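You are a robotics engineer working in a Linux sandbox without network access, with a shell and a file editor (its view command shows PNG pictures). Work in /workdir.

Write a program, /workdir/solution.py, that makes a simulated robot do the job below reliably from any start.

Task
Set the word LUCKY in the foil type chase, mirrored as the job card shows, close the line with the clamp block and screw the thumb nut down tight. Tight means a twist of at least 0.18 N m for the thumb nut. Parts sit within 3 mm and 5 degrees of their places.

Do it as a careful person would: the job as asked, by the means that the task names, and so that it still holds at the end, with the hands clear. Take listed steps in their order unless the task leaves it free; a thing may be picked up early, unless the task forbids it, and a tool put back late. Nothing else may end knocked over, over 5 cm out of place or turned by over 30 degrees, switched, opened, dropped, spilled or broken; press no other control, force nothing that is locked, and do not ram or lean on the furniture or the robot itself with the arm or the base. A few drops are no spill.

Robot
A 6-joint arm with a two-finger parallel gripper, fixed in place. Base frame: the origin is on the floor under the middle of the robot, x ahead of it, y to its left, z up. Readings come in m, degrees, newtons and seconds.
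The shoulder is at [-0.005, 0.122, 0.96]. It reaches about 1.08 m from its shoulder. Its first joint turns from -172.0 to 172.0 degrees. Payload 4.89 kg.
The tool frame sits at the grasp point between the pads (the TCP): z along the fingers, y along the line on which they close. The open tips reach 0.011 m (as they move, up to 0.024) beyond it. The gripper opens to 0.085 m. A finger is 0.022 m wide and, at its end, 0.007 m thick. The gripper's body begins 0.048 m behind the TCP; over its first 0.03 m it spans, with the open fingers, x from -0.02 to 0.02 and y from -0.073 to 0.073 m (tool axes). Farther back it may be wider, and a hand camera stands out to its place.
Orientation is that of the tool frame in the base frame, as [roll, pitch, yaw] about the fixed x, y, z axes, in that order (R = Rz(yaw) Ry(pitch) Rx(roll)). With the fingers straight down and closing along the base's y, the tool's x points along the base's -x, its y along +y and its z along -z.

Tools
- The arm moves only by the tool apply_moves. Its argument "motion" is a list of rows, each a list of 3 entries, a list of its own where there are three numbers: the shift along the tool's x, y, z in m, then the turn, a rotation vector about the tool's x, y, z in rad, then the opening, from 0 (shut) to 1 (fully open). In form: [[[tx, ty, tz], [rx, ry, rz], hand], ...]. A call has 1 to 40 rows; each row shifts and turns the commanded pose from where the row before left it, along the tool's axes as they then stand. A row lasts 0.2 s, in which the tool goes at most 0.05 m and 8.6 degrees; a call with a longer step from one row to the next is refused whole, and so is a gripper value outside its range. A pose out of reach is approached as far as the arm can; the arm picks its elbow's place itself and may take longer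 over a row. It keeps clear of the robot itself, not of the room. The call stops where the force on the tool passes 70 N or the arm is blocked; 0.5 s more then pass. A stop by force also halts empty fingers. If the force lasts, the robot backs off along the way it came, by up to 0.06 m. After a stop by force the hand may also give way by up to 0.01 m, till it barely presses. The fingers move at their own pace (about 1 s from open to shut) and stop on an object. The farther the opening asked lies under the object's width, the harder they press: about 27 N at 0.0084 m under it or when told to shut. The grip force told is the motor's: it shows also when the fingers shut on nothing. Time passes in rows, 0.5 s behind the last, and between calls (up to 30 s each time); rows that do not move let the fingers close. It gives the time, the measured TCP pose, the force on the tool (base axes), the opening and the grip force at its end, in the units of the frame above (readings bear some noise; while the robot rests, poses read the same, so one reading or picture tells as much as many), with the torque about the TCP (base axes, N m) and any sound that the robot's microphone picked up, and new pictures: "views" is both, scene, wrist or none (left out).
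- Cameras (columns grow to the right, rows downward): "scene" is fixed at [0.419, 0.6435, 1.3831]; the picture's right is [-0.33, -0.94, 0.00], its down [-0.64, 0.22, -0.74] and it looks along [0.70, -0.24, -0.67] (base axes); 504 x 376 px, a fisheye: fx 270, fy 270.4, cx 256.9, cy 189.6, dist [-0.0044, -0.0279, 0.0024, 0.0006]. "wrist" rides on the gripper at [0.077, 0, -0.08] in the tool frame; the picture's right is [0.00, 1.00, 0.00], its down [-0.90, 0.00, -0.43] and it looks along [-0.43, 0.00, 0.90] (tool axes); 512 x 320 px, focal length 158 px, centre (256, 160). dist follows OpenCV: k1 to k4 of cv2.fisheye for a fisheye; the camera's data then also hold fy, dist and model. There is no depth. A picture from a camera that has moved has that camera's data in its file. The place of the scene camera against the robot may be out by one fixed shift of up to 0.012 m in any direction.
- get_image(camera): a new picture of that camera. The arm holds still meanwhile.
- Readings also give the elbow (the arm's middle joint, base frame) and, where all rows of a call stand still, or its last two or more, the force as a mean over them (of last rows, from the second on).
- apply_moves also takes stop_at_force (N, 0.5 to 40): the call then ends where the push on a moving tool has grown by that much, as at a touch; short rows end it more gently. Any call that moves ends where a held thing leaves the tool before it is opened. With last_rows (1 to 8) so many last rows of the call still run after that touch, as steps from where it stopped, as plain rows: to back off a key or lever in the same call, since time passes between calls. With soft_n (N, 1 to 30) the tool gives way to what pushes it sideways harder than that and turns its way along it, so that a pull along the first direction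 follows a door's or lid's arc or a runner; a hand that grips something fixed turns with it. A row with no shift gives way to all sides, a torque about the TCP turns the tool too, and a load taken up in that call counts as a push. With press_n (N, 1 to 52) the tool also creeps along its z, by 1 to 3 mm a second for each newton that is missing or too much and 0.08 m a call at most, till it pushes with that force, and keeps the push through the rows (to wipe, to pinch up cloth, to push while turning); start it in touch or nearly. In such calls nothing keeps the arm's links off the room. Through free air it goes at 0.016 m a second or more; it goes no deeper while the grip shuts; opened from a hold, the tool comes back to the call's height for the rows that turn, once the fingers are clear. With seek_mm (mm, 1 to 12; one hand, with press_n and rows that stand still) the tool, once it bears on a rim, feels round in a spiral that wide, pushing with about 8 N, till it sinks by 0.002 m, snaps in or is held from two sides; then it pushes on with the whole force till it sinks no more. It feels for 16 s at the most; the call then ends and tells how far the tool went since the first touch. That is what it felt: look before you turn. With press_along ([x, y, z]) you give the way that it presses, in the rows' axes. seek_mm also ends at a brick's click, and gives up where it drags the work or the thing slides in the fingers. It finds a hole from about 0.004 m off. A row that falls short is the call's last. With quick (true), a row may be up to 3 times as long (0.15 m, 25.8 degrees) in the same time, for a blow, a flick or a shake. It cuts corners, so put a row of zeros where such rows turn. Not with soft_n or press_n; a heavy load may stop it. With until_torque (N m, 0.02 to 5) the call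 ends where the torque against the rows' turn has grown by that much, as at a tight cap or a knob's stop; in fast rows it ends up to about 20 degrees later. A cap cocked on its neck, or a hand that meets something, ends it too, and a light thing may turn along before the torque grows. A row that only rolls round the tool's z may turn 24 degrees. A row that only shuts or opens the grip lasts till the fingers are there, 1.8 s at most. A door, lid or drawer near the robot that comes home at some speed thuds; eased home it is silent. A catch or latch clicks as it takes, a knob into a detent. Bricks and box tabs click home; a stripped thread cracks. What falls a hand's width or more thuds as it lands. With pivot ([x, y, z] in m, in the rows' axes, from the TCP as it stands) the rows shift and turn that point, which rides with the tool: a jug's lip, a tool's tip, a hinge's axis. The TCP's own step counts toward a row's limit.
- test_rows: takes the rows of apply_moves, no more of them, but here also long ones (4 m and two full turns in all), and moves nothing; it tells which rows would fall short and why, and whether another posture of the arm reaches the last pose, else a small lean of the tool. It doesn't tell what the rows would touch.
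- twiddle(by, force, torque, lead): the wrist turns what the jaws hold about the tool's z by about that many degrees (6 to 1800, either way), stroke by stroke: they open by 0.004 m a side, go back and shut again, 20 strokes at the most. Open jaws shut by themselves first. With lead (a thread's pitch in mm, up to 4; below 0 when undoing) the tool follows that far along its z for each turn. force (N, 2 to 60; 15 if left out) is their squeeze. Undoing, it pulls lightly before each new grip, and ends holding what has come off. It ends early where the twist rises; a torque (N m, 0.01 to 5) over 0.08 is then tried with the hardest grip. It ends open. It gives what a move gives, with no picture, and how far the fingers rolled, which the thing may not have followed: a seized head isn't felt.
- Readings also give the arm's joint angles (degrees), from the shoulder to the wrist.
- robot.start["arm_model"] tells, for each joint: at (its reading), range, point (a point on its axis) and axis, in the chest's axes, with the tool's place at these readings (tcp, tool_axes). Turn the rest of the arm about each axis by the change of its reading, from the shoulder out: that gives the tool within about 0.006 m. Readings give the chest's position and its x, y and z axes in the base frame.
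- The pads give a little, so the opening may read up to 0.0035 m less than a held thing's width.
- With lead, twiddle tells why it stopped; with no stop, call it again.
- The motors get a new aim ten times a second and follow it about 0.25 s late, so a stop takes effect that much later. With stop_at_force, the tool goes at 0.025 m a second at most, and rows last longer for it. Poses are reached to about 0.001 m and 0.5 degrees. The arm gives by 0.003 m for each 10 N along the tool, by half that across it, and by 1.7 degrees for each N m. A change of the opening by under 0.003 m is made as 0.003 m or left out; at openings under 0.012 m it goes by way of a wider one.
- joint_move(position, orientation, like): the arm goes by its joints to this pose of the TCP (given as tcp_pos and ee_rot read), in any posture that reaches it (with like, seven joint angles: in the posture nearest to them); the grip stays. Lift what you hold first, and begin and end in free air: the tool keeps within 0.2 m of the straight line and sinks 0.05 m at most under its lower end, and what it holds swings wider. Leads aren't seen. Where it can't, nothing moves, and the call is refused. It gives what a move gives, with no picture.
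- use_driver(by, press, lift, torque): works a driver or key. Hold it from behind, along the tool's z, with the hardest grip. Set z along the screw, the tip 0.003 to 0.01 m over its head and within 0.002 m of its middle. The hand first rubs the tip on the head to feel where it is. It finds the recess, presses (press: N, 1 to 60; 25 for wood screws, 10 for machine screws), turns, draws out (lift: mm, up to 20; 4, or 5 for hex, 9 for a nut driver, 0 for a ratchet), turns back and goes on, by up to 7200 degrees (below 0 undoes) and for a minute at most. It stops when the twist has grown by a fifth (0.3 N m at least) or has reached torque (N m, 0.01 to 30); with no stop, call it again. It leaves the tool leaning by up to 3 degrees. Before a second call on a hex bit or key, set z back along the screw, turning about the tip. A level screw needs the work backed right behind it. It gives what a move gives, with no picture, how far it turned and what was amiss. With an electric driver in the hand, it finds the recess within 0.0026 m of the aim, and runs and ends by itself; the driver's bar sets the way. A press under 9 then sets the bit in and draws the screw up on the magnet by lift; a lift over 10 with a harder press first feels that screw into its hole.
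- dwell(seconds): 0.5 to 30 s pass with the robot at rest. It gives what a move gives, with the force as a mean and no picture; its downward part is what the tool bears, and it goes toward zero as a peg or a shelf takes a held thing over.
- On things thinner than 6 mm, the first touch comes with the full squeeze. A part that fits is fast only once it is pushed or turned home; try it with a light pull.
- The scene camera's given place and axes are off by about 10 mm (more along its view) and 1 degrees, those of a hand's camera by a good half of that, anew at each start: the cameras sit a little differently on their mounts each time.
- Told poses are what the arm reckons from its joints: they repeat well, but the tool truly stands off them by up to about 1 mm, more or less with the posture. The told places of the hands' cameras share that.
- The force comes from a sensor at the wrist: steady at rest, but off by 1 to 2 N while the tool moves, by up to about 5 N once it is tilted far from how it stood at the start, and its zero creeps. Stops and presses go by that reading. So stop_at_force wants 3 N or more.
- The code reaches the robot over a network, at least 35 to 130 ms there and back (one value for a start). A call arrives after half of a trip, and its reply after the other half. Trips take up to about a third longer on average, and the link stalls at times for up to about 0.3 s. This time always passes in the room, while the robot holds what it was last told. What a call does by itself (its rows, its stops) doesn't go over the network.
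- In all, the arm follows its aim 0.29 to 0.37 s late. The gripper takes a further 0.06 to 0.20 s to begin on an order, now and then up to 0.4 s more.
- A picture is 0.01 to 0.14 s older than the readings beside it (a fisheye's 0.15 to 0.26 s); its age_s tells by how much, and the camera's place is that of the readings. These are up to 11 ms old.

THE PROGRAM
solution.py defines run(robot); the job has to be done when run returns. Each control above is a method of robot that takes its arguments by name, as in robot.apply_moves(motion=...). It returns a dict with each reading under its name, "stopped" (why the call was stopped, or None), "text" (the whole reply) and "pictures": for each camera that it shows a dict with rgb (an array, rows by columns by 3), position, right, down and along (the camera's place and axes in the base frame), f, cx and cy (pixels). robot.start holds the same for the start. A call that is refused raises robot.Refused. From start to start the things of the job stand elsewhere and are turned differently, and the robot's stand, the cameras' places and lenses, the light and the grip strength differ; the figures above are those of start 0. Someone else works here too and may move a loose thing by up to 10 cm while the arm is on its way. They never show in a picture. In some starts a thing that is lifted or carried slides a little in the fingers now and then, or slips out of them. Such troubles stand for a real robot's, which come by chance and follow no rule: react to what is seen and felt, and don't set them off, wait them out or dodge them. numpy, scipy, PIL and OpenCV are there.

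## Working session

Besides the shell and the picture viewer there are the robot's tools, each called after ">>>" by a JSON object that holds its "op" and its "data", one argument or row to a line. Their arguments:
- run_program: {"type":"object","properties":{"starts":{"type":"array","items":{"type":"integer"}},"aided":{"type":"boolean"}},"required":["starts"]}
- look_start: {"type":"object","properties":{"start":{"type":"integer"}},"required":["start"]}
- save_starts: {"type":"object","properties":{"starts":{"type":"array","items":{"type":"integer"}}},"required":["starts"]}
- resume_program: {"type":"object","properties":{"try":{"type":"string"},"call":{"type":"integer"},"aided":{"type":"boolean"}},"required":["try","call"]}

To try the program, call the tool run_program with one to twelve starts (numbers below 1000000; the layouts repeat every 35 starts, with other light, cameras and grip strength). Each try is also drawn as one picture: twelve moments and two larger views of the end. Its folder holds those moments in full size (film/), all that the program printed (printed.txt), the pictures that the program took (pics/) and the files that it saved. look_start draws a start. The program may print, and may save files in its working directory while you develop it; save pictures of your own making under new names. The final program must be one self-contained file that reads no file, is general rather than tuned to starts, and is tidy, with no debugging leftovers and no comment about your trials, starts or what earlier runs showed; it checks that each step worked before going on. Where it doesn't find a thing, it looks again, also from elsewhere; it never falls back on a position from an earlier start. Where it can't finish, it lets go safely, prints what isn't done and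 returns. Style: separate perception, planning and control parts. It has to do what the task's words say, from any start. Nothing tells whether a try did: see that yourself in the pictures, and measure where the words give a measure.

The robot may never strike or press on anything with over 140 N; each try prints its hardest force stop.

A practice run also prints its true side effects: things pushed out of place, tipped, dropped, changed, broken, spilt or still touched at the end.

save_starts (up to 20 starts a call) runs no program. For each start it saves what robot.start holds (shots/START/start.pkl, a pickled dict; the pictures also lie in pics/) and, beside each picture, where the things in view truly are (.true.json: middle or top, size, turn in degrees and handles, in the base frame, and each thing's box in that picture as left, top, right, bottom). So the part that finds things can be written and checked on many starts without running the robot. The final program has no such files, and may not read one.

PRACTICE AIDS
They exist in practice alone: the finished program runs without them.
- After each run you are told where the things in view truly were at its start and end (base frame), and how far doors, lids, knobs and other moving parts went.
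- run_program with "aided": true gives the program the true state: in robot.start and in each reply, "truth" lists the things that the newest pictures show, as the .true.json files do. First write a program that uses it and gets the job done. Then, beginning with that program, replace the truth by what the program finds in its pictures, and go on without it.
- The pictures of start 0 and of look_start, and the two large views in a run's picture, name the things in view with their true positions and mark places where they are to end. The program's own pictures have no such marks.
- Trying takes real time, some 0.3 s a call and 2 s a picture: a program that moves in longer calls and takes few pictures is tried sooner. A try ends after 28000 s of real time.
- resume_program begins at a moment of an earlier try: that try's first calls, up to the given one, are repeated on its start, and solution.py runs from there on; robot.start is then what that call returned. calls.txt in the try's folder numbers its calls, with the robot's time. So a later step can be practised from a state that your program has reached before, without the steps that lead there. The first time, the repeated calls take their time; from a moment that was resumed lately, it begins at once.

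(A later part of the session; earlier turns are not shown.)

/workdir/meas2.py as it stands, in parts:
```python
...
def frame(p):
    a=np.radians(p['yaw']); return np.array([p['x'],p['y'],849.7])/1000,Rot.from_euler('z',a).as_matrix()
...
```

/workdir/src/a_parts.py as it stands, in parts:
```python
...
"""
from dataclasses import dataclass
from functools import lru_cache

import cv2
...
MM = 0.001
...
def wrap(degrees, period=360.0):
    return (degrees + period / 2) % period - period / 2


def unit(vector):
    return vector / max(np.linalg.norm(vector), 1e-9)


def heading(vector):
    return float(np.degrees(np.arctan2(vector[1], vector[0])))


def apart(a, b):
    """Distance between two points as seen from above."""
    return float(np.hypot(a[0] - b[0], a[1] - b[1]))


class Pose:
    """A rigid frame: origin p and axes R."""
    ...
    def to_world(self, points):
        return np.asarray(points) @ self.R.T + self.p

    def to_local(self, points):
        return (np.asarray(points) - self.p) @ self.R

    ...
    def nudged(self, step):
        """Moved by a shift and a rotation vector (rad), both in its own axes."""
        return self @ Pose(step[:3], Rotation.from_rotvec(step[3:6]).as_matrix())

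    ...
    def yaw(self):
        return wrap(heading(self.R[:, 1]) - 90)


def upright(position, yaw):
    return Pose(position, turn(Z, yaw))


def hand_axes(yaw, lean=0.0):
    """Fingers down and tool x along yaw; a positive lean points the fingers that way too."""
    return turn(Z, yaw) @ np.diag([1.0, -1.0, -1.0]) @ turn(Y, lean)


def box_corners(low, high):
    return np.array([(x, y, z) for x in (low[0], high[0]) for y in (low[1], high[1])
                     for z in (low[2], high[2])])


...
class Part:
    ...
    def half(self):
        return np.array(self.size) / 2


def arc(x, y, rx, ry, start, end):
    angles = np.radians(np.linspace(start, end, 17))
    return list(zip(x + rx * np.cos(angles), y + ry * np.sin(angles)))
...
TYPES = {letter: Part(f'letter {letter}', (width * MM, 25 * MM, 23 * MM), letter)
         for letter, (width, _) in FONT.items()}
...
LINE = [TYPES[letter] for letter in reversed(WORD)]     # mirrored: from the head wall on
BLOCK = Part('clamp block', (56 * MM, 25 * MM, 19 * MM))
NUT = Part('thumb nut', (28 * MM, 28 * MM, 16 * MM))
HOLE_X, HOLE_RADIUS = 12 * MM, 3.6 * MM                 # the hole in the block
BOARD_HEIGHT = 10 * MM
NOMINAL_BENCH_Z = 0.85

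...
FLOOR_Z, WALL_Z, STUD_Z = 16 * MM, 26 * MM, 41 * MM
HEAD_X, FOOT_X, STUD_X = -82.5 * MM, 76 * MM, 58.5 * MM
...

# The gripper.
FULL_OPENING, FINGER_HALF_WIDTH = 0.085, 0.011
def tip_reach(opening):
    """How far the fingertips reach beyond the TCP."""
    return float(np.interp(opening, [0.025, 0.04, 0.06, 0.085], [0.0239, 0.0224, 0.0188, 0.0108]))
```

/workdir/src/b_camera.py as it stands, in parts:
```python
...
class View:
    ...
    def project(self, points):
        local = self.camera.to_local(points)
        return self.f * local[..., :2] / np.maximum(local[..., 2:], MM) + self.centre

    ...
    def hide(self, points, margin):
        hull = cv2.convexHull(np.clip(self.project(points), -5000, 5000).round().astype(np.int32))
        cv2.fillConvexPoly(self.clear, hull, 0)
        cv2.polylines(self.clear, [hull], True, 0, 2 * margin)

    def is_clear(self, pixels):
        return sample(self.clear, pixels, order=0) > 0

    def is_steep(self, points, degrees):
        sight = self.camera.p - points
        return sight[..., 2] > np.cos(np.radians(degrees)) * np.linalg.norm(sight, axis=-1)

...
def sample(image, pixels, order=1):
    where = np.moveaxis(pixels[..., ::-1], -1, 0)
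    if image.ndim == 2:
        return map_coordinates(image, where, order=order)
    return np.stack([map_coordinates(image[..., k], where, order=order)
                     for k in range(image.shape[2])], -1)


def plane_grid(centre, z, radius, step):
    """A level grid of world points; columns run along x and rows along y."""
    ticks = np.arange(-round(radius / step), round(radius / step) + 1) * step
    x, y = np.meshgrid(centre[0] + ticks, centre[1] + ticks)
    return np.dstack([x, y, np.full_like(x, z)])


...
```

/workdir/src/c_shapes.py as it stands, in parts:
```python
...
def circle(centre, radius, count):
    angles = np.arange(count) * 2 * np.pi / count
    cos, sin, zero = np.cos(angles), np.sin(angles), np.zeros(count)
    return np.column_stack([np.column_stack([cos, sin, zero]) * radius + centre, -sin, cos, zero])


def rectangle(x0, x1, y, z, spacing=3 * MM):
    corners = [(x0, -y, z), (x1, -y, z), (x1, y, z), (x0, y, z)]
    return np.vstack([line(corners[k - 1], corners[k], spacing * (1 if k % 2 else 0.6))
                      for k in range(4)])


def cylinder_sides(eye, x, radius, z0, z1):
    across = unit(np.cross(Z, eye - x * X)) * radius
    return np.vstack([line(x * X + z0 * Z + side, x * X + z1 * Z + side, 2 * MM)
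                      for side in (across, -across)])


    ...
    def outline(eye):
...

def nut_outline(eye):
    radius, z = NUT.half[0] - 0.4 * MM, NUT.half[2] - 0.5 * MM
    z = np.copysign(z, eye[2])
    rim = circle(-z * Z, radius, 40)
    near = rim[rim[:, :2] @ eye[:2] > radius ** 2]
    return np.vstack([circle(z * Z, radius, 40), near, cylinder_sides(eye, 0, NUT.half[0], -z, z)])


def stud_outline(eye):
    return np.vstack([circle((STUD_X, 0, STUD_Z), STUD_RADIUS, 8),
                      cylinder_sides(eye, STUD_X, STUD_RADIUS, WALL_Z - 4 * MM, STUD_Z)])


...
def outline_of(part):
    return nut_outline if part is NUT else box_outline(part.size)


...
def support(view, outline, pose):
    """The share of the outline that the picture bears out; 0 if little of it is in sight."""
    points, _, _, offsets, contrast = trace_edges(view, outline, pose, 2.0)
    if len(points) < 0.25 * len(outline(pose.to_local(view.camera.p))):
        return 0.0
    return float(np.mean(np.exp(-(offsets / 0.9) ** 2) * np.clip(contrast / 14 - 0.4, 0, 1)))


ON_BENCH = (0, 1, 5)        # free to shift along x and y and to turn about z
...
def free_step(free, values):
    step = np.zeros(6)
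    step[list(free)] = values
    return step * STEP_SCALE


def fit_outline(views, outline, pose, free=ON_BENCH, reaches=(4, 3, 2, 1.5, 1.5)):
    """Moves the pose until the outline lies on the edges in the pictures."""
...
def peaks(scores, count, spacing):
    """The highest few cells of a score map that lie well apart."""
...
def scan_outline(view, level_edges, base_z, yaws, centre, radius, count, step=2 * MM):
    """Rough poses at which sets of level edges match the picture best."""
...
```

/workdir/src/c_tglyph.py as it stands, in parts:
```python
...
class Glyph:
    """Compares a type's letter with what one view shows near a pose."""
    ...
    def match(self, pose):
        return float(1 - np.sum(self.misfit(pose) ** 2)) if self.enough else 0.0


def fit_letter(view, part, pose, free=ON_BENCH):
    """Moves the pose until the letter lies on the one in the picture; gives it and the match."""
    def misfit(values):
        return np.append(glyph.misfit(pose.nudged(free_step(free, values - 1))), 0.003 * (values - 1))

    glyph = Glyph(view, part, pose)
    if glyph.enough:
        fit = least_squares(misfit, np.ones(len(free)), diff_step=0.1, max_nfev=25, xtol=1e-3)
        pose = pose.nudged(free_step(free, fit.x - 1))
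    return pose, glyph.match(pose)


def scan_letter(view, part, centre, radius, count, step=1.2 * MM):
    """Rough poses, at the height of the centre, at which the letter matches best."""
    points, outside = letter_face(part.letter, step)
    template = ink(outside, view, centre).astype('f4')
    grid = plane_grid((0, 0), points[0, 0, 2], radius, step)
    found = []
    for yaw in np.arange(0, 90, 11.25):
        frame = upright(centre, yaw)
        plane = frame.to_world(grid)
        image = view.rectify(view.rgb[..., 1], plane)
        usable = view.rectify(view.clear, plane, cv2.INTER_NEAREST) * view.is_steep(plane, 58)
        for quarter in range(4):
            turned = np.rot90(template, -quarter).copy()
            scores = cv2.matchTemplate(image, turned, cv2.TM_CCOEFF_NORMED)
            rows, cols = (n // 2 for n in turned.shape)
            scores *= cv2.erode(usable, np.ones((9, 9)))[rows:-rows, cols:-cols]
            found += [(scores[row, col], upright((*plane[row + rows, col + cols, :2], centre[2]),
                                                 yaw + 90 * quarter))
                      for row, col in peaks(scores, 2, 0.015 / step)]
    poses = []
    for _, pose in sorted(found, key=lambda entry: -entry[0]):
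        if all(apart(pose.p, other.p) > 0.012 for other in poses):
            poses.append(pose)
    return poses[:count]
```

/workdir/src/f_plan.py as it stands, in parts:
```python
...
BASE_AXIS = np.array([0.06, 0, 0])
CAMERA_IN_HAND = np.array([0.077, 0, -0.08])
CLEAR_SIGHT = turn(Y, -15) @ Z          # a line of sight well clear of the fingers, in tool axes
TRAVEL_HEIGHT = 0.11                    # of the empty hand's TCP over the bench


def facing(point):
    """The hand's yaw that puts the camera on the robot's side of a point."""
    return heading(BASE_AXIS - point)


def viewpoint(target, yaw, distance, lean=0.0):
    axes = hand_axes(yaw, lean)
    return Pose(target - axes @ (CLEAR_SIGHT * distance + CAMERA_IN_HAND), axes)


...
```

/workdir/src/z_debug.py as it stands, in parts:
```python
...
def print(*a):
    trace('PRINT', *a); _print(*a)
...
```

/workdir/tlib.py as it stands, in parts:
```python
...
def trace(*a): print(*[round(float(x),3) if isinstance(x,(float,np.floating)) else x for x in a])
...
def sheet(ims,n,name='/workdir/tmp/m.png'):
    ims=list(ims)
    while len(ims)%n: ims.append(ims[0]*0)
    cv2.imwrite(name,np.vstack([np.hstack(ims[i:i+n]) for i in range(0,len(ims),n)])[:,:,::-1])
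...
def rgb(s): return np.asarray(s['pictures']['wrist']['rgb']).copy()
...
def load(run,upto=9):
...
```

```bash
cd /workdir && cat > t2.py <<'E'
from tlib import *
def cands(view,part,centre,radius,count=5):
    z=view.mount.bench_z+part.half[2]
    if part is NUT: edges,yaws=circle((0,0,part.half[2]),part.half[0]-0.4*MM,48),[0.]
    else: edges,yaws=rectangle(-part.half[0],part.half[0],part.half[1],part.half[2],2*MM),np.arange(0,180,7.5)
    return [fit_outline([view],outline_of(part),p) for p in scan_outline(view,[edges],z,yaws,centre,radius,count,1.5*MM)]
def tint(v,part,p):
    pts=plane_grid((0,0),part.half[2],0.008,0.002).reshape(-1,3)*((2.8,1.1,1) if part is BLOCK else (1,1,1))
    t=sample(v.tints,v.project(p.to_world(pts))); return np.median(t,0),t[:,0].std()
which=sys.argv[1]
for s in (0,2,5,8,25,33,9,19):
    a,V,T,k=load(f'012_start{s}'); print('start',s)
    part,name=dict(b=(BLOCK,'clamp block'),n=(NUT,'thumb nut'))[which]
    for i,v in enumerate(V):
        tr=[t for t in a[i].get('truth',[]) if t['name']==name]
        if not tr or i%2!=s%2: continue
        c=np.array(tr[0]['centre'])
        if not(v.is_steep(c,55) and v.is_clear(v.project(c[None]))[0]): continue
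        C=cands(v,part,v.hand.p,0.35); good=[(j,p) for j,p in enumerate(C) if apart(p.p,c)<0.006 or (i==0 and apart(p.p,c)<0.015)]; bad=[p for p in C if apart(p.p,c)>0.03]
        S=lambda p:support(v,outline_of(part),p)
        g=good[0][1] if good else fit_outline([v],outline_of(part),upright(c,tr[0]['yaw'])); b=max(bad,key=S) if bad else g
        print('  v%d d%.2f'%(i,np.linalg.norm(c-v.camera.p)),'rank',good[0][0] if good else '-','%.2f'%S(g),tint(v,part,g)[0],'%.2f'%tint(v,part,g)[1],'| bad %.2f'%S(b),tint(v,part,b)[0],'%.2f'%tint(v,part,b)[1])
E
python t2.py b > tmp/b.txt & python t2.py n > tmp/n.txt; wait; cat tmp/b.txt; echo; cat tmp/n.txt
```

```text
start 0
  v2 d0.29 rank 0 0.78 [-2.33 -0.46  0.03] 0.11 | bad 0.56 [-0.57  0.55  0.5 ] 0.30
  v6 d0.23 rank 0 0.70 [-2.46 -0.29  0.11] 0.13 | bad 0.44 [-0.6   0.43  0.42] 0.38
  v8 d0.26 rank 0 0.93 [-1.03 -0.46 -0.13] 0.29 | bad 0.52 [-1.96  1.66  1.36] 0.15
  v10 d0.16 rank 0 0.94 [-0.98 -0.51 -0.15] 0.28 | bad 0.59 [-0.47 -0.41 -0.14] 0.77
  v12 d0.20 rank 2 0.84 [-2.16 -0.36  0.05] 0.31 | bad 0.42 [ 0.13 -0.32 -0.12] 0.12
start 2
  v10 d0.27 rank 0 0.78 [-1.54 -0.37  0.  ] 0.26 | bad 0.50 [-0.56  0.51  0.44] 0.23
  v12 d0.16 rank 0 0.95 [-0.98 -0.43 -0.09] 0.27 | bad 0.45 [-1.88  1.72  1.31] 0.39
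start 5
  v9 d0.16 rank 0 0.96 [-2.65 -0.69 -0.12] 0.16 | bad 0.39 [-0.91 -0.35 -0.13] 0.39
start 8
  v2 d0.37 rank 0 0.80 [-0.49 -0.46 -0.15] 0.20 | bad 0.59 [-0.48  0.46  0.41] 0.29
  v8 d0.35 rank 0 0.74 [-2.13 -0.55  0.05] 0.33 | bad 0.44 [-0.35 -0.48 -0.16] 0.47
  v10 d0.16 rank 0 0.86 [-0.58 -0.54 -0.17] 0.24 | bad 0.63 [ 0.22 -0.39 -0.13] 0.05
  v12 d0.22 rank 0 0.74 [-2.14 -0.7  -0.08] 0.26 | bad 0.45 [-0.27 -0.27 -0.12] 0.04
start 25
  v5 d0.38 rank 0 0.63 [-2.5  -0.31  0.13] 0.22 | bad 0.78 [-0.79  0.84  0.69] 0.47
start 33
  v1 d0.50 rank - 0.79 [-1.13 -0.51 -0.15] 0.15 | bad 0.62 [-0.22 -0.43 -0.15] 0.05
  v3 d0.21 rank 0 0.82 [-2.42 -0.71 -0.14] 0.15 | bad 0.56 [-0.44  0.42  0.41] 0.27
  v5 d0.28 rank 0 0.88 [-1.25 -0.58 -0.17] 0.34 | bad 0.80 [-0.64  0.75  0.58] 0.44
  v9 d0.21 rank 0 0.89 [-0.74 -0.53 -0.17] 0.26 | bad 0.78 [ 0.33 -0.44 -0.16] 0.11
  v11 d0.19 rank 0 0.78 [-2.54 -0.57 -0.12] 0.11 | bad 0.51 [-0.65  0.47  0.58] 0.39
start 9
  v1 d0.33 rank 0 0.95 [-1.06 -0.54 -0.15] 0.20 | bad 0.67 [-0.19 -0.41 -0.14] 0.08
  v3 d0.22 rank 4 0.82 [-2.51 -0.63 -0.14] 1.11 | bad 0.58 [-0.71  0.76  0.63] 0.45
  v5 d0.29 rank 0 0.84 [-1.65 -0.6  -0.14] 0.29 | bad 0.82 [-0.76  0.77  0.6 ] 0.41
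  v9 d0.17 rank 0 0.95 [-2.62 -0.63 -0.09] 0.22 | bad 0.64 [-0.78 -0.38 -0.13] 0.65
  v11 d0.17 rank 0 0.82 [-2.45 -0.68 -0.12] 0.13 | bad 0.61 [-0.61  0.73  0.55] 0.43
start 19
  v5 d0.33 rank 0 0.55 [-2.5  -0.21  0.23] 0.36 | bad 0.69 [-0.48  0.5   0.42] 0.24
  v9 d0.17 rank 0 0.79 [-1.51 -0.35  0.07] 0.41 | bad 0.68 [-0.23 -0.24 -0.03] 0.45
  v11 d0.17 rank 0 0.69 [-2.42 -0.15  0.37] 0.18 | bad 0.56 [ 0.1  -0.33 -0.1 ] 0.17

start 0
  v8 d0.25 rank 0 0.69 [ 0.08 -0.09 -0.04] 0.01 | bad 0.63 [-0.77  0.04 -0.01] 0.38
  v12 d0.16 rank 0 0.68 [-0.02  0.21  0.05] 0.06 | bad 0.45 [-0.1   0.44  0.08] 0.01
start 2
  v0 d0.64 rank 0 0.73 [0.24 0.83 0.21] 0.02 | bad 0.68 [-1.28  0.85  0.54] 0.02
  v4 d0.27 rank 0 0.79 [-0.65  1.43  0.27] 0.03 | bad 0.59 [-0.76  0.05  0.1 ] 0.29
  v6 d0.20 rank 0 0.67 [-0.87  1.61  0.15] 0.03 | bad 0.39 [-0.88 -0.14 -0.01] 0.35
  v8 d0.16 rank 0 0.67 [-0.78  1.56  0.26] 0.23 | bad 0.56 [-0.37  0.24  0.3 ] 0.21
  v10 d0.36 rank 0 0.76 [-0.78  1.49  0.23] 0.03 | bad 0.51 [-1.3  -0.42 -0.06] 0.10
  v14 d0.17 rank 0 0.65 [-0.05  0.35  0.05] 0.03 | bad 0.46 [-0.8  -0.32 -0.02] 0.93
start 5
  v1 d0.33 rank 0 0.74 [-0.27  0.97  0.11] 0.06 | bad 0.62 [-1.13  0.1   0.05] 0.37
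start 8
  v0 d0.37 rank 0 0.83 [-0.18  0.75  0.11] 0.04 | bad 0.61 [-1.19  1.5   0.41] 0.06
  v2 d0.29 rank 0 0.73 [-0.5   1.1   0.14] 0.03 | bad 0.58 [-0.85 -0.06 -0.01] 0.34
  v6 d0.25 rank 0 0.71 [-0.64  1.23  0.15] 0.05 | bad 0.60 [-0.48  0.3   0.39] 0.23
  v8 d0.26 rank 2 0.64 [ 0.09 -0.03 -0.03] 0.01 | bad 0.59 [-2.32 -0.48  0.09] 0.18
  v12 d0.17 rank 0 0.59 [-1.11  1.61  0.17] 0.09 | bad 0.37 [-1.8  -0.42 -0.04] 0.07
start 25
  v1 d0.52 rank - 0.77 [ 0.25 -0.09 -0.05] 0.01 | bad 0.66 [-0.24 -0.22  0.16] 0.14
  v3 d0.19 rank 0 0.66 [-1.2   1.33  0.14] 0.10 | bad 0.58 [-0.71  0.61  0.54] 0.33
  v5 d0.24 rank 0 0.68 [-0.75  1.53  0.13] 0.04 | bad 0.56 [-1.05  0.1   0.09] 0.54
  v9 d0.16 rank 0 0.59 [0.3  0.56 0.09] 0.10 | bad 0.34 [-0.12 -0.41 -0.13] 0.33
start 33
  v5 d0.33 rank 0 0.77 [0.06 0.38 0.06] 0.03 | bad 0.62 [-1.07 -0.01  0.04] 0.50
  v11 d0.21 rank 0 0.69 [-0.81  1.52  0.14] 0.10 | bad 0.42 [-2.58 -0.53 -0.12] 0.28
start 9
  v1 d0.38 rank 0 0.77 [-0.29  0.96  0.12] 0.02 | bad 0.54 [-1.12  1.04  0.33] 0.11
  v3 d0.26 rank 0 0.65 [-0.55  1.31  0.12] 0.03 | bad 0.51 [-0.95  0.11  0.06] 0.49
  v5 d0.25 rank 0 0.77 [-0.41  1.19  0.12] 0.04 | bad 0.60 [-1.01  0.8   0.78] 0.51
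start 19
  v5 d0.33 rank 3 0.61 [-0.11  0.66  0.11] 0.06 | bad 0.38 [-1.04  1.97  0.43] 0.06
  v9 d0.16 rank 0 0.62 [-0.32  1.14  0.24] 0.04 | bad 0.54 [-0.25 -0.24 -0.03] 0.57
  v11 d0.19 rank 0 0.64 [-0.68  1.55  0.22] 0.04 | bad 0.38 [-2.66 -0.2   0.37] 0.14
```

```bash
cd /workdir && cat > t3.py <<'E'
from tlib import *
def crop(v,p,outline,half=28,k=5):
    u=v.project(p.p[None])[0].round().astype(int); im=cv2.resize(np.pad(v.rgb.astype(np.uint8),((half,half),(half,half),(0,0))),None,fx=k,fy=k,interpolation=cv2.INTER_CUBIC)
    if outline:
        e=outline(p.to_local(v.camera.p))
        for q in (v.project(p.to_world(e[:,:3]))+half+0.5)*k-0.5: cv2.circle(im,(int(round(q[0])),int(round(q[1]))),1,(0,255,0),-1)
    return im[u[1]*k:(u[1]+2*half)*k,u[0]*k:(u[0]+2*half)*k].copy()
if __name__=='__main__':
  ims=[]
  for s in (0,2,8,33,9,19):
    a,V,T,k=load(f'012_start{s}')
    for name,part,idx in (('clamp block',BLOCK,(k,k+1,k+2)),('thumb nut',NUT,(k+3,k+2))):
        tr=[t for t in a[idx[0]]['truth'] if t['name']==name][0]
        vs=[V[i] for i in idx if V[i].is_clear(V[i].project(np.array([tr['centre']])))[0]]
        p=fit_outline(vs,outline_of(part),upright(tr['centre'],tr['yaw']),(0,1,2,5))
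        print(s,name,((p.p-tr['centre'])*1000).round(1),round(wrap(p.yaw-tr['yaw']),1),'top',round((p.p[2]+part.half[2]-V[0].mount.bench_z)*1000,1),[round(support(v,outline_of(part),p),2) for v in vs])
        ims+=[crop(V[i],p,outline_of(part),32 if part is BLOCK else 20,4 if part is BLOCK else 6) for i in idx]
  sheet([cv2.resize(i,(240,240)) for i in ims],5)
E
python t3.py
```

```text
0 clamp block [ 0.5 -1.7 -0.8] 0.5 top 17.8 [0.87, 0.85, 0.89]
0 thumb nut [ 0.2 -1.1  1.2] -62.1 top 17.3 [0.62, 0.64]
2 clamp block [ 0.1 -1.5  0.8] -0.4 top 19.0 [0.83, 0.95, 0.79]
2 thumb nut [ 3.5 -1.8 -4.1] -7.3 top 11.5 [0.75]
8 clamp block [ 0.4  0.8 -0.3] 0.0 top 18.3 [0.83, 0.83, 0.87]
8 thumb nut [ 0.2  1.9 -1. ] -33.8 top 15.1 [0.6, 0.66]
33 clamp block [ 1.1  1.6 -1.7] -0.1 top 17.5 [0.82, 0.89, 0.73]
33 thumb nut [ 2.1  0.7 -1.4] 63.0 top 15.4 [0.64, 0.68]
9 clamp block [ 1.8 -0.9  0.1] 0.2 top 18.5 [0.95, 0.9, 0.83]
9 thumb nut [ 3.3 -3.  -4. ] -0.1 top 11.9 [0.79]
19 clamp block [-0.4  1.3 -0.9] -0.7 top 17.7 [0.83, 0.79, 0.64]
19 thumb nut [-0.6  0.6 -0.5] 53.2 top 15.5 [0.62, 0.63]Traceback (most recent call last):
  File "/workdir/t3.py", line 18, in <module>
    sheet([cv2.resize(i,(240,240)) for i in ims],5)
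           ~~~~~~~~~~^^^^^^^^^^^^^
cv2.error: OpenCV(4.12.0) /io/opencv/modules/imgproc/src/resize.cpp:4208: error: (-215:Assertion failed) !ssize.empty() in function 'resize'
```

View /workdir/tmp/m.png

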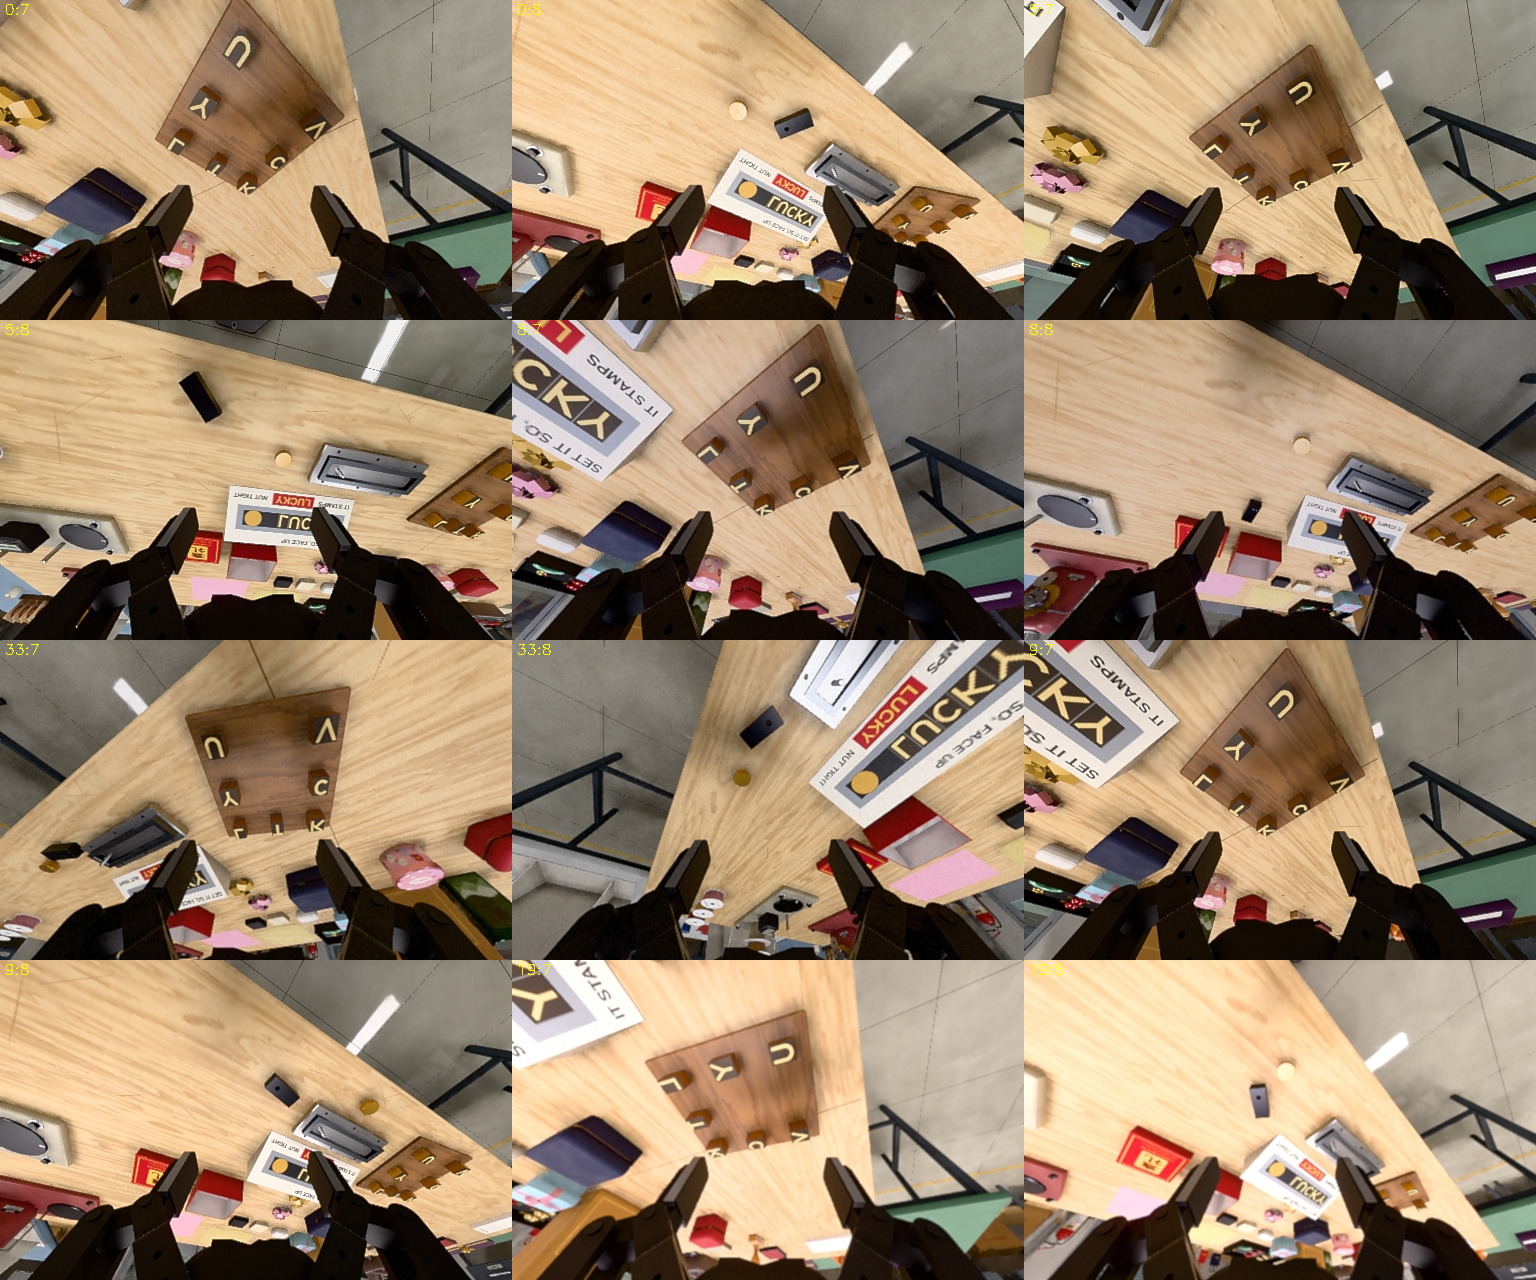

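```bash
cd /workdir && sed -i 's/for i in ims\],5)/for i in ims if i.size],7)/; s/(240,240)/(200,200)/' t3.py && python t3.py >/dev/null && echo ok
```

```text
ok
```

View /workdir/tmp/m.png

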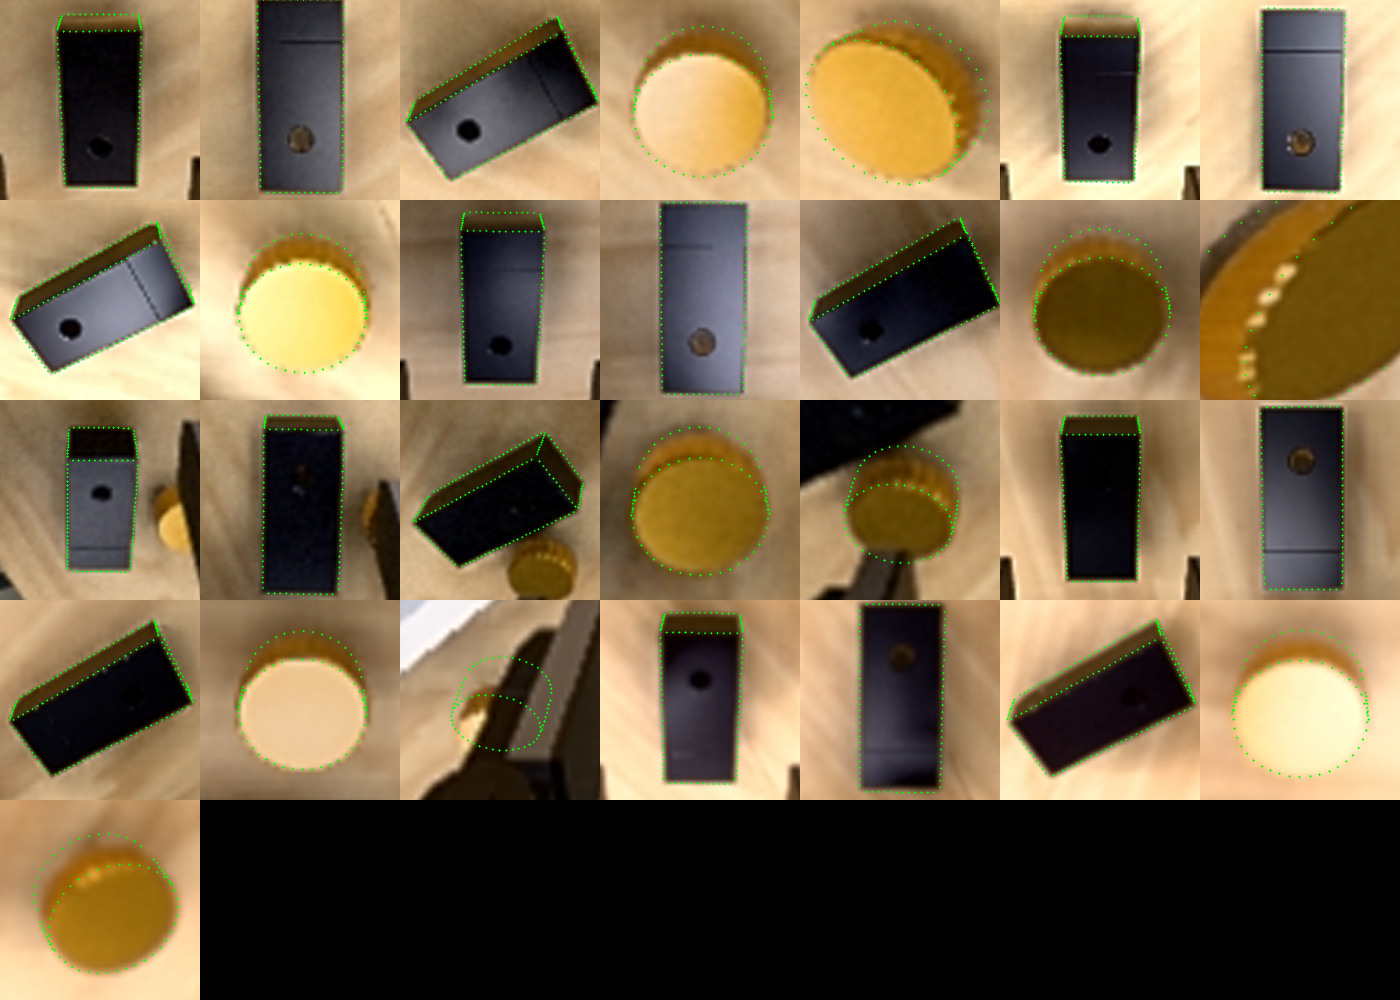

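```bash
cd /workdir && cat > t4.py <<'E'
from tlib import *
def mk(h,r):
    def outline(eye):
        top=NUT.half[2]-0.3*MM; rim=circle((top-h)*Z,r,40); near=rim[rim[:,:2]@eye[:2]>r**2]
        return np.vstack([circle(top*Z,r,40),near,cylinder_sides(eye,0,r,top-h,top)])
    return outline
def hole(v,p,x):
    def shade(rs): return sample(v.tones,v.project(p.to_world(np.vstack([circle((x,0,BLOCK.half[2]),r*MM,16)[:,:3] for r in rs]))))
    d=shade((0.8,1.6,2.4)); o=shade((5.2,6))
    return np.linalg.norm(d.mean(0)-o.mean(0))
D=[]
for s in (0,2,5,8,25,33,9,19):
    a,V,T,k=load(f'012_start{s}')
    for i,v in enumerate(V):
        for t in a[i].get('truth',[]):
            c=np.array(t['centre'])
            if not(v.is_steep(c,55) and v.is_clear(v.project(c[None]+[[0,0,0],[.015,0,0],[0,.015,0],[-.015,0,0],[0,-.015,0]])).all() and np.linalg.norm(c-v.camera.p)<0.25): continue
            if t['name']=='thumb nut': D.append((v,upright((*c[:2],v.mount.bench_z+0.008),0)))
            if t['name']=='clamp block':
                p=fit_outline([v],outline_of(BLOCK),upright((*c[:2],v.mount.bench_z+0.0095),t['yaw'])); print('%d:%d %.2f/%.2f'%(s,i,hole(v,p,HOLE_X),hole(v,p,-HOLE_X)),end=' | ')
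print()
for h in (7,8,9,10,11,12,15):
    print(h,[round(np.mean([support(v,mk(h*MM,r*MM),fit_outline([v],mk(h*MM,r*MM),p)) for v,p in D]),3) for r in (13,13.4,13.8)])
E
python t4.py | sed 's/np.float64//g'
```

```text
0:6 0.42/0.05 | 0:9 0.79/0.03 | 0:10 0.60/0.07 | 0:11 1.98/0.08 | 2:11 1.50/0.05 | 2:12 0.78/0.04 | 2:13 2.01/0.06 | 5:9 1.00/0.05 | 8:9 1.25/0.08 | 8:10 0.62/0.05 | 8:11 0.89/0.06 | 8:12 0.66/0.03 | 33:3 0.36/0.04 | 33:4 1.49/0.01 | 33:8 0.81/0.01 | 33:9 1.44/0.02 | 33:10 0.68/0.05 | 33:11 0.08/0.07 | 33:12 0.37/0.02 | 9:6 0.28/0.11 | 9:9 0.13/0.03 | 9:10 0.95/0.06 | 9:11 0.27/0.01 | 9:12 1.51/0.03 | 19:9 1.13/0.03 | 19:10 0.94/0.08 | 19:11 0.43/0.03 | 19:12 0.53/0.01 | 
7 [(0.62), (0.685), (0.661)]
8 [(0.624), (0.708), (0.687)]
9 [(0.642), (0.736), (0.702)]
10 [(0.679), (0.759), (0.692)]
11 [(0.698), (0.758), (0.675)]
12 [(0.7), (0.739), (0.655)]
15 [(0.663), (0.69), (0.613)]
```

```bash
cd /workdir && python - <<'E'
p='src/c_shapes.py'; s=open(p).read()
a=s.index('def nut_outline'); b=s.index('def stud_outline')
s=s[:a]+'''def nut_outline(eye):
    radius, top = NUT.half[0] - 0.5 * MM, NUT.half[2] - 0.3 * MM
    rim = circle((top - KNURL_HEIGHT) * Z, radius, 40)
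    return np.vstack([circle(top * Z, radius, 40), rim[rim[:, :2] @ eye[:2] > radius ** 2],
                      cylinder_sides(eye, 0, radius, top - KNURL_HEIGHT, top)])


'''+s[b:]
open(p,'w').write(s)
p='src/a_parts.py'; s=open(p).read()
s=s.replace('''BOARD_HEIGHT = 10 * MM
''','''KNURL_HEIGHT = 10.3 * MM                                # the nut's wide upper part
''')
s=s.replace('''from dataclasses import dataclass
from functools import lru_cache
''','''import copy
from dataclasses import dataclass
from functools import lru_cache
''')
s=s.replace('''        return np.array(self.size) / 2
''','''        return np.array(self.size) / 2

    def corners(self, pose):
        return pose.to_world(box_corners(-self.half, self.half))
''')
s=s.replace('''        return wrap(heading(self.R[:, 1]) - 90)
''','''        return wrap(heading(self.R[:, 1]) - 90)

    @property
    def tilt(self):
        return angle_between(self.R[:, 2], Z)
''')
s=s.replace('''def apart(a, b):''','''def angle_between(a, b):
    return float(np.degrees(np.arccos(np.clip(unit(a) @ unit(b), -1, 1))))


def apart(a, b):''')
s=s.replace('''# The gripper.''','''
def seat(part):
    """Where a part belongs, in the chase's frame."""
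    if part is NUT:
        return Pose((STUD_X, 0, FLOOR_Z + BLOCK.size[2] + NUT.half[2]))
    if part is BLOCK:
        return Pose((STUD_X - HOLE_X, 0, FLOOR_Z + BLOCK.half[2]))
    before = sum(other.size[0] for other in LINE[:LINE.index(part)])
    return Pose((HEAD_X + before + part.half[0], 0, FLOOR_Z + part.half[2]))


# The gripper.''')
open(p,'w').write(s)
p='src/b_camera.py'; s=open(p).read()
s=s.replace('''    def is_clear(self''','''    def without(self, placed):
        """The same view with the parts at the given poses masked out."""
        view = copy.copy(self)
        view.clear = self.clear.copy()
        for part, pose in placed.items():
            view.hide(part.corners(pose), 1)
        return view

    def is_clear(self''')
open(p,'w').write(s)
p='src/c_tglyph.py'; s=open(p).read()
a=s.index('def fit_letter'); b=s.index('def scan_letter')
s=s[:a]+'''def fit_letter(views, part, pose, free=ON_BENCH):
    """Moves the pose until the letter lies on the one in the pictures."""
    def moved(values):
        return pose.nudged(free_step(free, values - 1))

    def misfit(values):
        return np.concatenate([0.003 * (values - 1)]
                              + [glyph.misfit(moved(values)) for glyph in glyphs if glyph.enough])

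    glyphs = [Glyph(view, part, pose) for view in views]
    return moved(least_squares(misfit, np.ones(len(free)), diff_step=0.1, xtol=1e-3, max_nfev=25).x)


'''+s[b:]
open(p,'w').write(s)
E
cat >> src/d_find.py <<'E'


def refine(views, part, pose, free=ON_BENCH):
    if part.letter:
        return fit_letter(views, part, pose, free)
    return fit_outline(views, outline_of(part), pose, free)


def likeness(view, part, pose):
    """How well the picture bears the part out at this pose: about 1 if it is there, else near 0."""
    if part.letter:
        return (Glyph(view, part, pose).match(pose) - 0.55) / 0.4
    top = plane_grid((0, 0), part.half[2], 0.6, 0.15).reshape(-1, 3) * (*part.half[:2], 1)
    pixels = view.project(pose.to_world(top))
    seen = pixels[view.is_clear(pixels)]
    if len(seen) < 0.4 * len(top):
        return 0.0
    light, warm, red = sample(view.tints, seen).T
    if part is BLOCK:
        colour = np.mean((light < -0.35) & (warm < 0.05))
    else:
        colour = np.mean((warm > -0.25) & (red < 0.45) & (np.abs(light - np.median(light)) < 0.25))
    return colour * (support(view, outline_of(part), pose) - 0.2) / 0.6


def scan_part(view, part, centre, radius, count):
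    """Rough poses of a part whose middle is at the height of the centre."""
    if part.letter:
        return scan_letter(view, part, centre, radius, count)
    x, y, z = part.half
    if part is NUT:
        edges, yaws = circle(z * Z, x - 0.5 * MM, 48), [0.0]
    else:
        edges, yaws = rectangle(-x, x, y, z, 2 * MM), np.arange(0, 180, 7.5)
    return scan_outline(view, [edges], centre[2], yaws, centre, radius, 2 * count, 1.5 * MM)


def sightings(view, part, centre, radius, count=3):
    """The likeliest few poses of a part around a place, each with its likeness, best first."""
    found = []
    for ground in (0, 12 * MM, 26 * MM):
        middle = np.array([*centre[:2], view.mount.bench_z + ground + part.half[2]])
        for rough in scan_part(view, part, middle, radius, count):
            pose = refine([view], part, rough)
            found.append((pose, likeness(view, part, pose)))
    best = []
    for pose, score in sorted(found, key=lambda entry: -entry[1]):
        if all(angle_between(pose.p - view.camera.p, other.p - view.camera.p) > 3 for other, _ in best):
            best.append((pose, score))
    return best[:count]


def read_letter(view, pose):
    """The type whose letter best explains the picture at this place."""
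    def score(part):
        rough = scan_letter(view, part, pose.p, 0.02, 1)[0]
        return likeness(view, part, fit_letter([view], part, rough))

    return max(TYPES.values(), key=score)


def triangulate(part, seen):
    """The pose that agrees with several (view, pose) sightings, or None."""
    lift = part.half[2] * Z
    rays = [(view.camera.p, unit(pose.p + lift - view.camera.p)) for view, pose in seen]
    across = [np.eye(3) - np.outer(way, way) for _, way in rays]
    top = np.linalg.solve(sum(across), sum(a @ eye for a, (eye, _) in zip(across, rays)))
    views = [view for view, _ in seen]
    level = refine(views, part, Pose(top - lift, seen[-1][1].R), (0, 1, 2, 5))
    tilted = refine(views, part, level, range(6))
    scores = [min(likeness(view, part, pose) for view in views) for pose in (level, tilted)]
    trace('tri', part.name, level.p * 1000, round(level.yaw, 1), 'ground', (level.p[2] - part.half[2] - views[0].mount.bench_z) * 1000, 'tilt', tilted.tilt, np.array(scores))  #DBG
    pose = tilted if tilted.tilt > 6 and scores[1] > scores[0] + 0.03 else level
    return pose if max(scores) > 0.6 and pose.p[2] > views[0].mount.bench_z + 4 * MM else None


def hole_sign(view, pose):
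    """Above 0 if the block's hole shows toward the pose's +x end, below 0 toward the other."""
    def contrast(x):
        disc, ring = (view.project(pose.to_world(np.vstack(
            [circle((x, 0, BLOCK.half[2]), radius * MM, 16)[:, :3] for radius in radii])))
            for radii in ((0.8, 1.6, 2.4), (5.2, 6.0)))
        return np.linalg.norm(sample(view.tones, disc).mean(0) - sample(view.tones, ring).mean(0))

    return float(contrast(HOLE_X) - contrast(-HOLE_X))


def bare_ground(views, points):
    """Which of the points some view shows as bare wood."""
    return np.any([(sample(view.wood & view.clear, view.project(points), order=0) > 0)
                   & view.is_steep(points, 58) for view in views], axis=0)
E
cat >> src/f_plan.py <<'E'


def viewpoints(target, distance, bench_z):
    """Poses from which to look at a target, beginning with the one right overhead."""
    yaw = facing(target)
    for side, lean in ((0, 15), (0, -15), (55, -10), (-55, -10), (0, -30), (150, 35), (-150, 35),
                       (45, -30), (-45, -30), (150, 45), (-150, 45), (90, 15), (-90, 15),
                       (130, 0), (-130, 0), (20, -42), (-20, -42)):
        for reach in np.arange(distance, 0.4, 0.01):
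            pose = viewpoint(target, yaw + side, reach, lean)
            if pose.p[2] > bench_z + 0.095:
                yield pose
                break


@dataclass
class Grasp:
    """The hand's pose in the part's frame, and the part's width between the pads."""
    hand: Pose
    width: float
    opening: float
    final: bool             # whether the part can be seated from this grasp

    def footprint(self, ground):
        """Points under the open fingers, in the part's frame."""
        edge = self.opening / 2
        x, y = np.meshgrid(np.linspace(-1, 1, 7) * FINGER_HALF_WIDTH, edge + np.arange(0, 9, 2) * MM)
        points = np.column_stack([x.ravel(), y.ravel(), np.full(x.size, tip_reach(self.width))])
        points = self.hand.to_world(np.vstack([points, points * (1, -1, 1)]))
        return points * (1, 1, 0) + ground * Z


def pinch(part, yaw, lean, shift, play, final):
    """A grasp with the pads over the part's upper half, shifted along the part's x."""
    width = part.size[1] if yaw % 180 == 0 or part is NUT else part.size[0]
    axes = hand_axes(yaw, lean)
    depth = (7 * MM if part is BLOCK and final else 10.8 * MM)
    tips = np.array([shift, 0, part.half[2] - depth + FINGER_HALF_WIDTH * abs(axes[2, 0])])
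    return Grasp(Pose(tips - axes[:, 2] * tip_reach(width), axes), width, width + 2 * play, final)


def final_grasps(part):
    """Grasps from which the part can be seated. A type's head side is left free of the pads."""
    if part is NUT:
        yield from (pinch(part, yaw, 0, 0, play, True)
                    for play in (7 * MM, 3 * MM) for yaw in range(0, 360, 30))
        return
    for lean in (0, -10, 10, -18, 18, -25, 25):
        for play in (7 * MM, 3 * MM):
            for yaw in (0, 180):
                if part is BLOCK:
                    yield from (pinch(part, yaw, lean, shift, play, True)
                                for shift in (0, 10 * MM, -10 * MM))
                else:
                    overhang = max(0.0, hand_axes(yaw, lean)[0, 2]) * 10 * MM
                    yield pinch(part, yaw, lean, 12.5 * MM - part.half[0] + overhang, play, True)


def fetching_grasps(part):
    """Grasps that only serve to bring the part to a handier place."""
    yaws = range(0, 360, 30) if part is NUT else (0, 180, 90, 270)
    for lean in (0, -15, 15, -25, 25, 35, 45, 55):
        for play in (7 * MM, 3 * MM):
            for yaw in yaws:
                ends = (0, 16 * MM, -16 * MM) if part is BLOCK and yaw % 180 == 0 else (0,)
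                yield from (pinch(part, yaw, lean, shift, play, False) for shift in ends)


def within_arms_length(hand):
    """A quick, generous test of the distance from shoulder to wrist."""
    wrist = hand.p - WRIST_LENGTH * hand.R[:, 2]
    return np.linalg.norm(wrist - SHOULDER) < WRIST_REACH


def ranked_grasps(part, pose, views):
    """Grasps in order of merit: those with bare ground under the fingers come first."""
    grasps = [grasp for grasp in (*final_grasps(part), *fetching_grasps(part))
              if within_arms_length(pose @ grasp.hand)]
    bare = [bare_ground(views, pose.to_world(grasp.footprint(-part.half[2]))).mean()
            for grasp in grasps]
    best = max(bare, default=0)
    crowded = [best > 0.7 and share < best - 0.06 for share in bare]
    return [grasps[k] for k in np.argsort(crowded, kind='stable')]


def free_spots(views, near, bench_z):
    """Wide patches of bare wood within easy reach, the nearest first."""
    step = 4 * MM
    plane = plane_grid(near, bench_z, 0.5, step)
    bare = cv2.medianBlur(bare_ground(views, plane).astype(np.uint8), 3)
    room = cv2.distanceTransform(bare, cv2.DIST_L2, 5) * step
    radius = np.linalg.norm((plane - BASE_AXIS)[..., :2], axis=2)
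    merit = np.where((radius > 0.5) & (radius < 0.84) & (room > 0.04),
                     2 + 5 * np.minimum(room, 0.07) - np.linalg.norm(plane - near, axis=2), -9)
    return [plane[cell] for cell in peaks(merit, 6, 0.05 / step) if merit[cell] > 0]
E
python - <<'E'
p='/workdir/src/f_plan.py'; s=open(p).read()
s=s.replace('''CAMERA_IN_HAND =''','''SHOULDER, WRIST_LENGTH, WRIST_REACH = np.array([0.06, 0, 0.96]), 0.242, 0.86
CAMERA_IN_HAND =''')
s=s.replace('''TRAVEL_HEIGHT = 0.11                    # of the empty hand's TCP over the bench
''','''TRAVEL_HEIGHT = 0.105                   # of the empty hand's TCP over the bench
CARRY_HEIGHT = 0.062                    # of a carried part's underside
''')
open(p,'w').write(s)
E
python - <<'E'
import numpy as np
am={'point': [[0.06, 0.0, 0.0], [0.1332, 0.117, 0.0], [0.1332, 0.117, 0.0], [0.1123, -0.0245, 0.4211], [0.443, -0.2316, 0.3838], [0.5104, -0.1239, 0.3838], [0.5951, -0.177, 0.2838]]}
P=np.array(am['point']); ax=np.array([0.5307,0.8476,0]); Q=P-P[0]; lat=Q@ax; Q=Q-np.outer(lat,ax); print(lat,np.linalg.norm(np.diff(Q,axis=0),axis=1))
E
```

```text
[0.         0.13801644 0.13801644 0.00698941 0.00695394 0.13400964
 0.13395237] [4.85018054e-05 0.00000000e+00 4.24991011e-01 3.91974730e-01
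 2.94543561e-05 1.41399069e-01]
```

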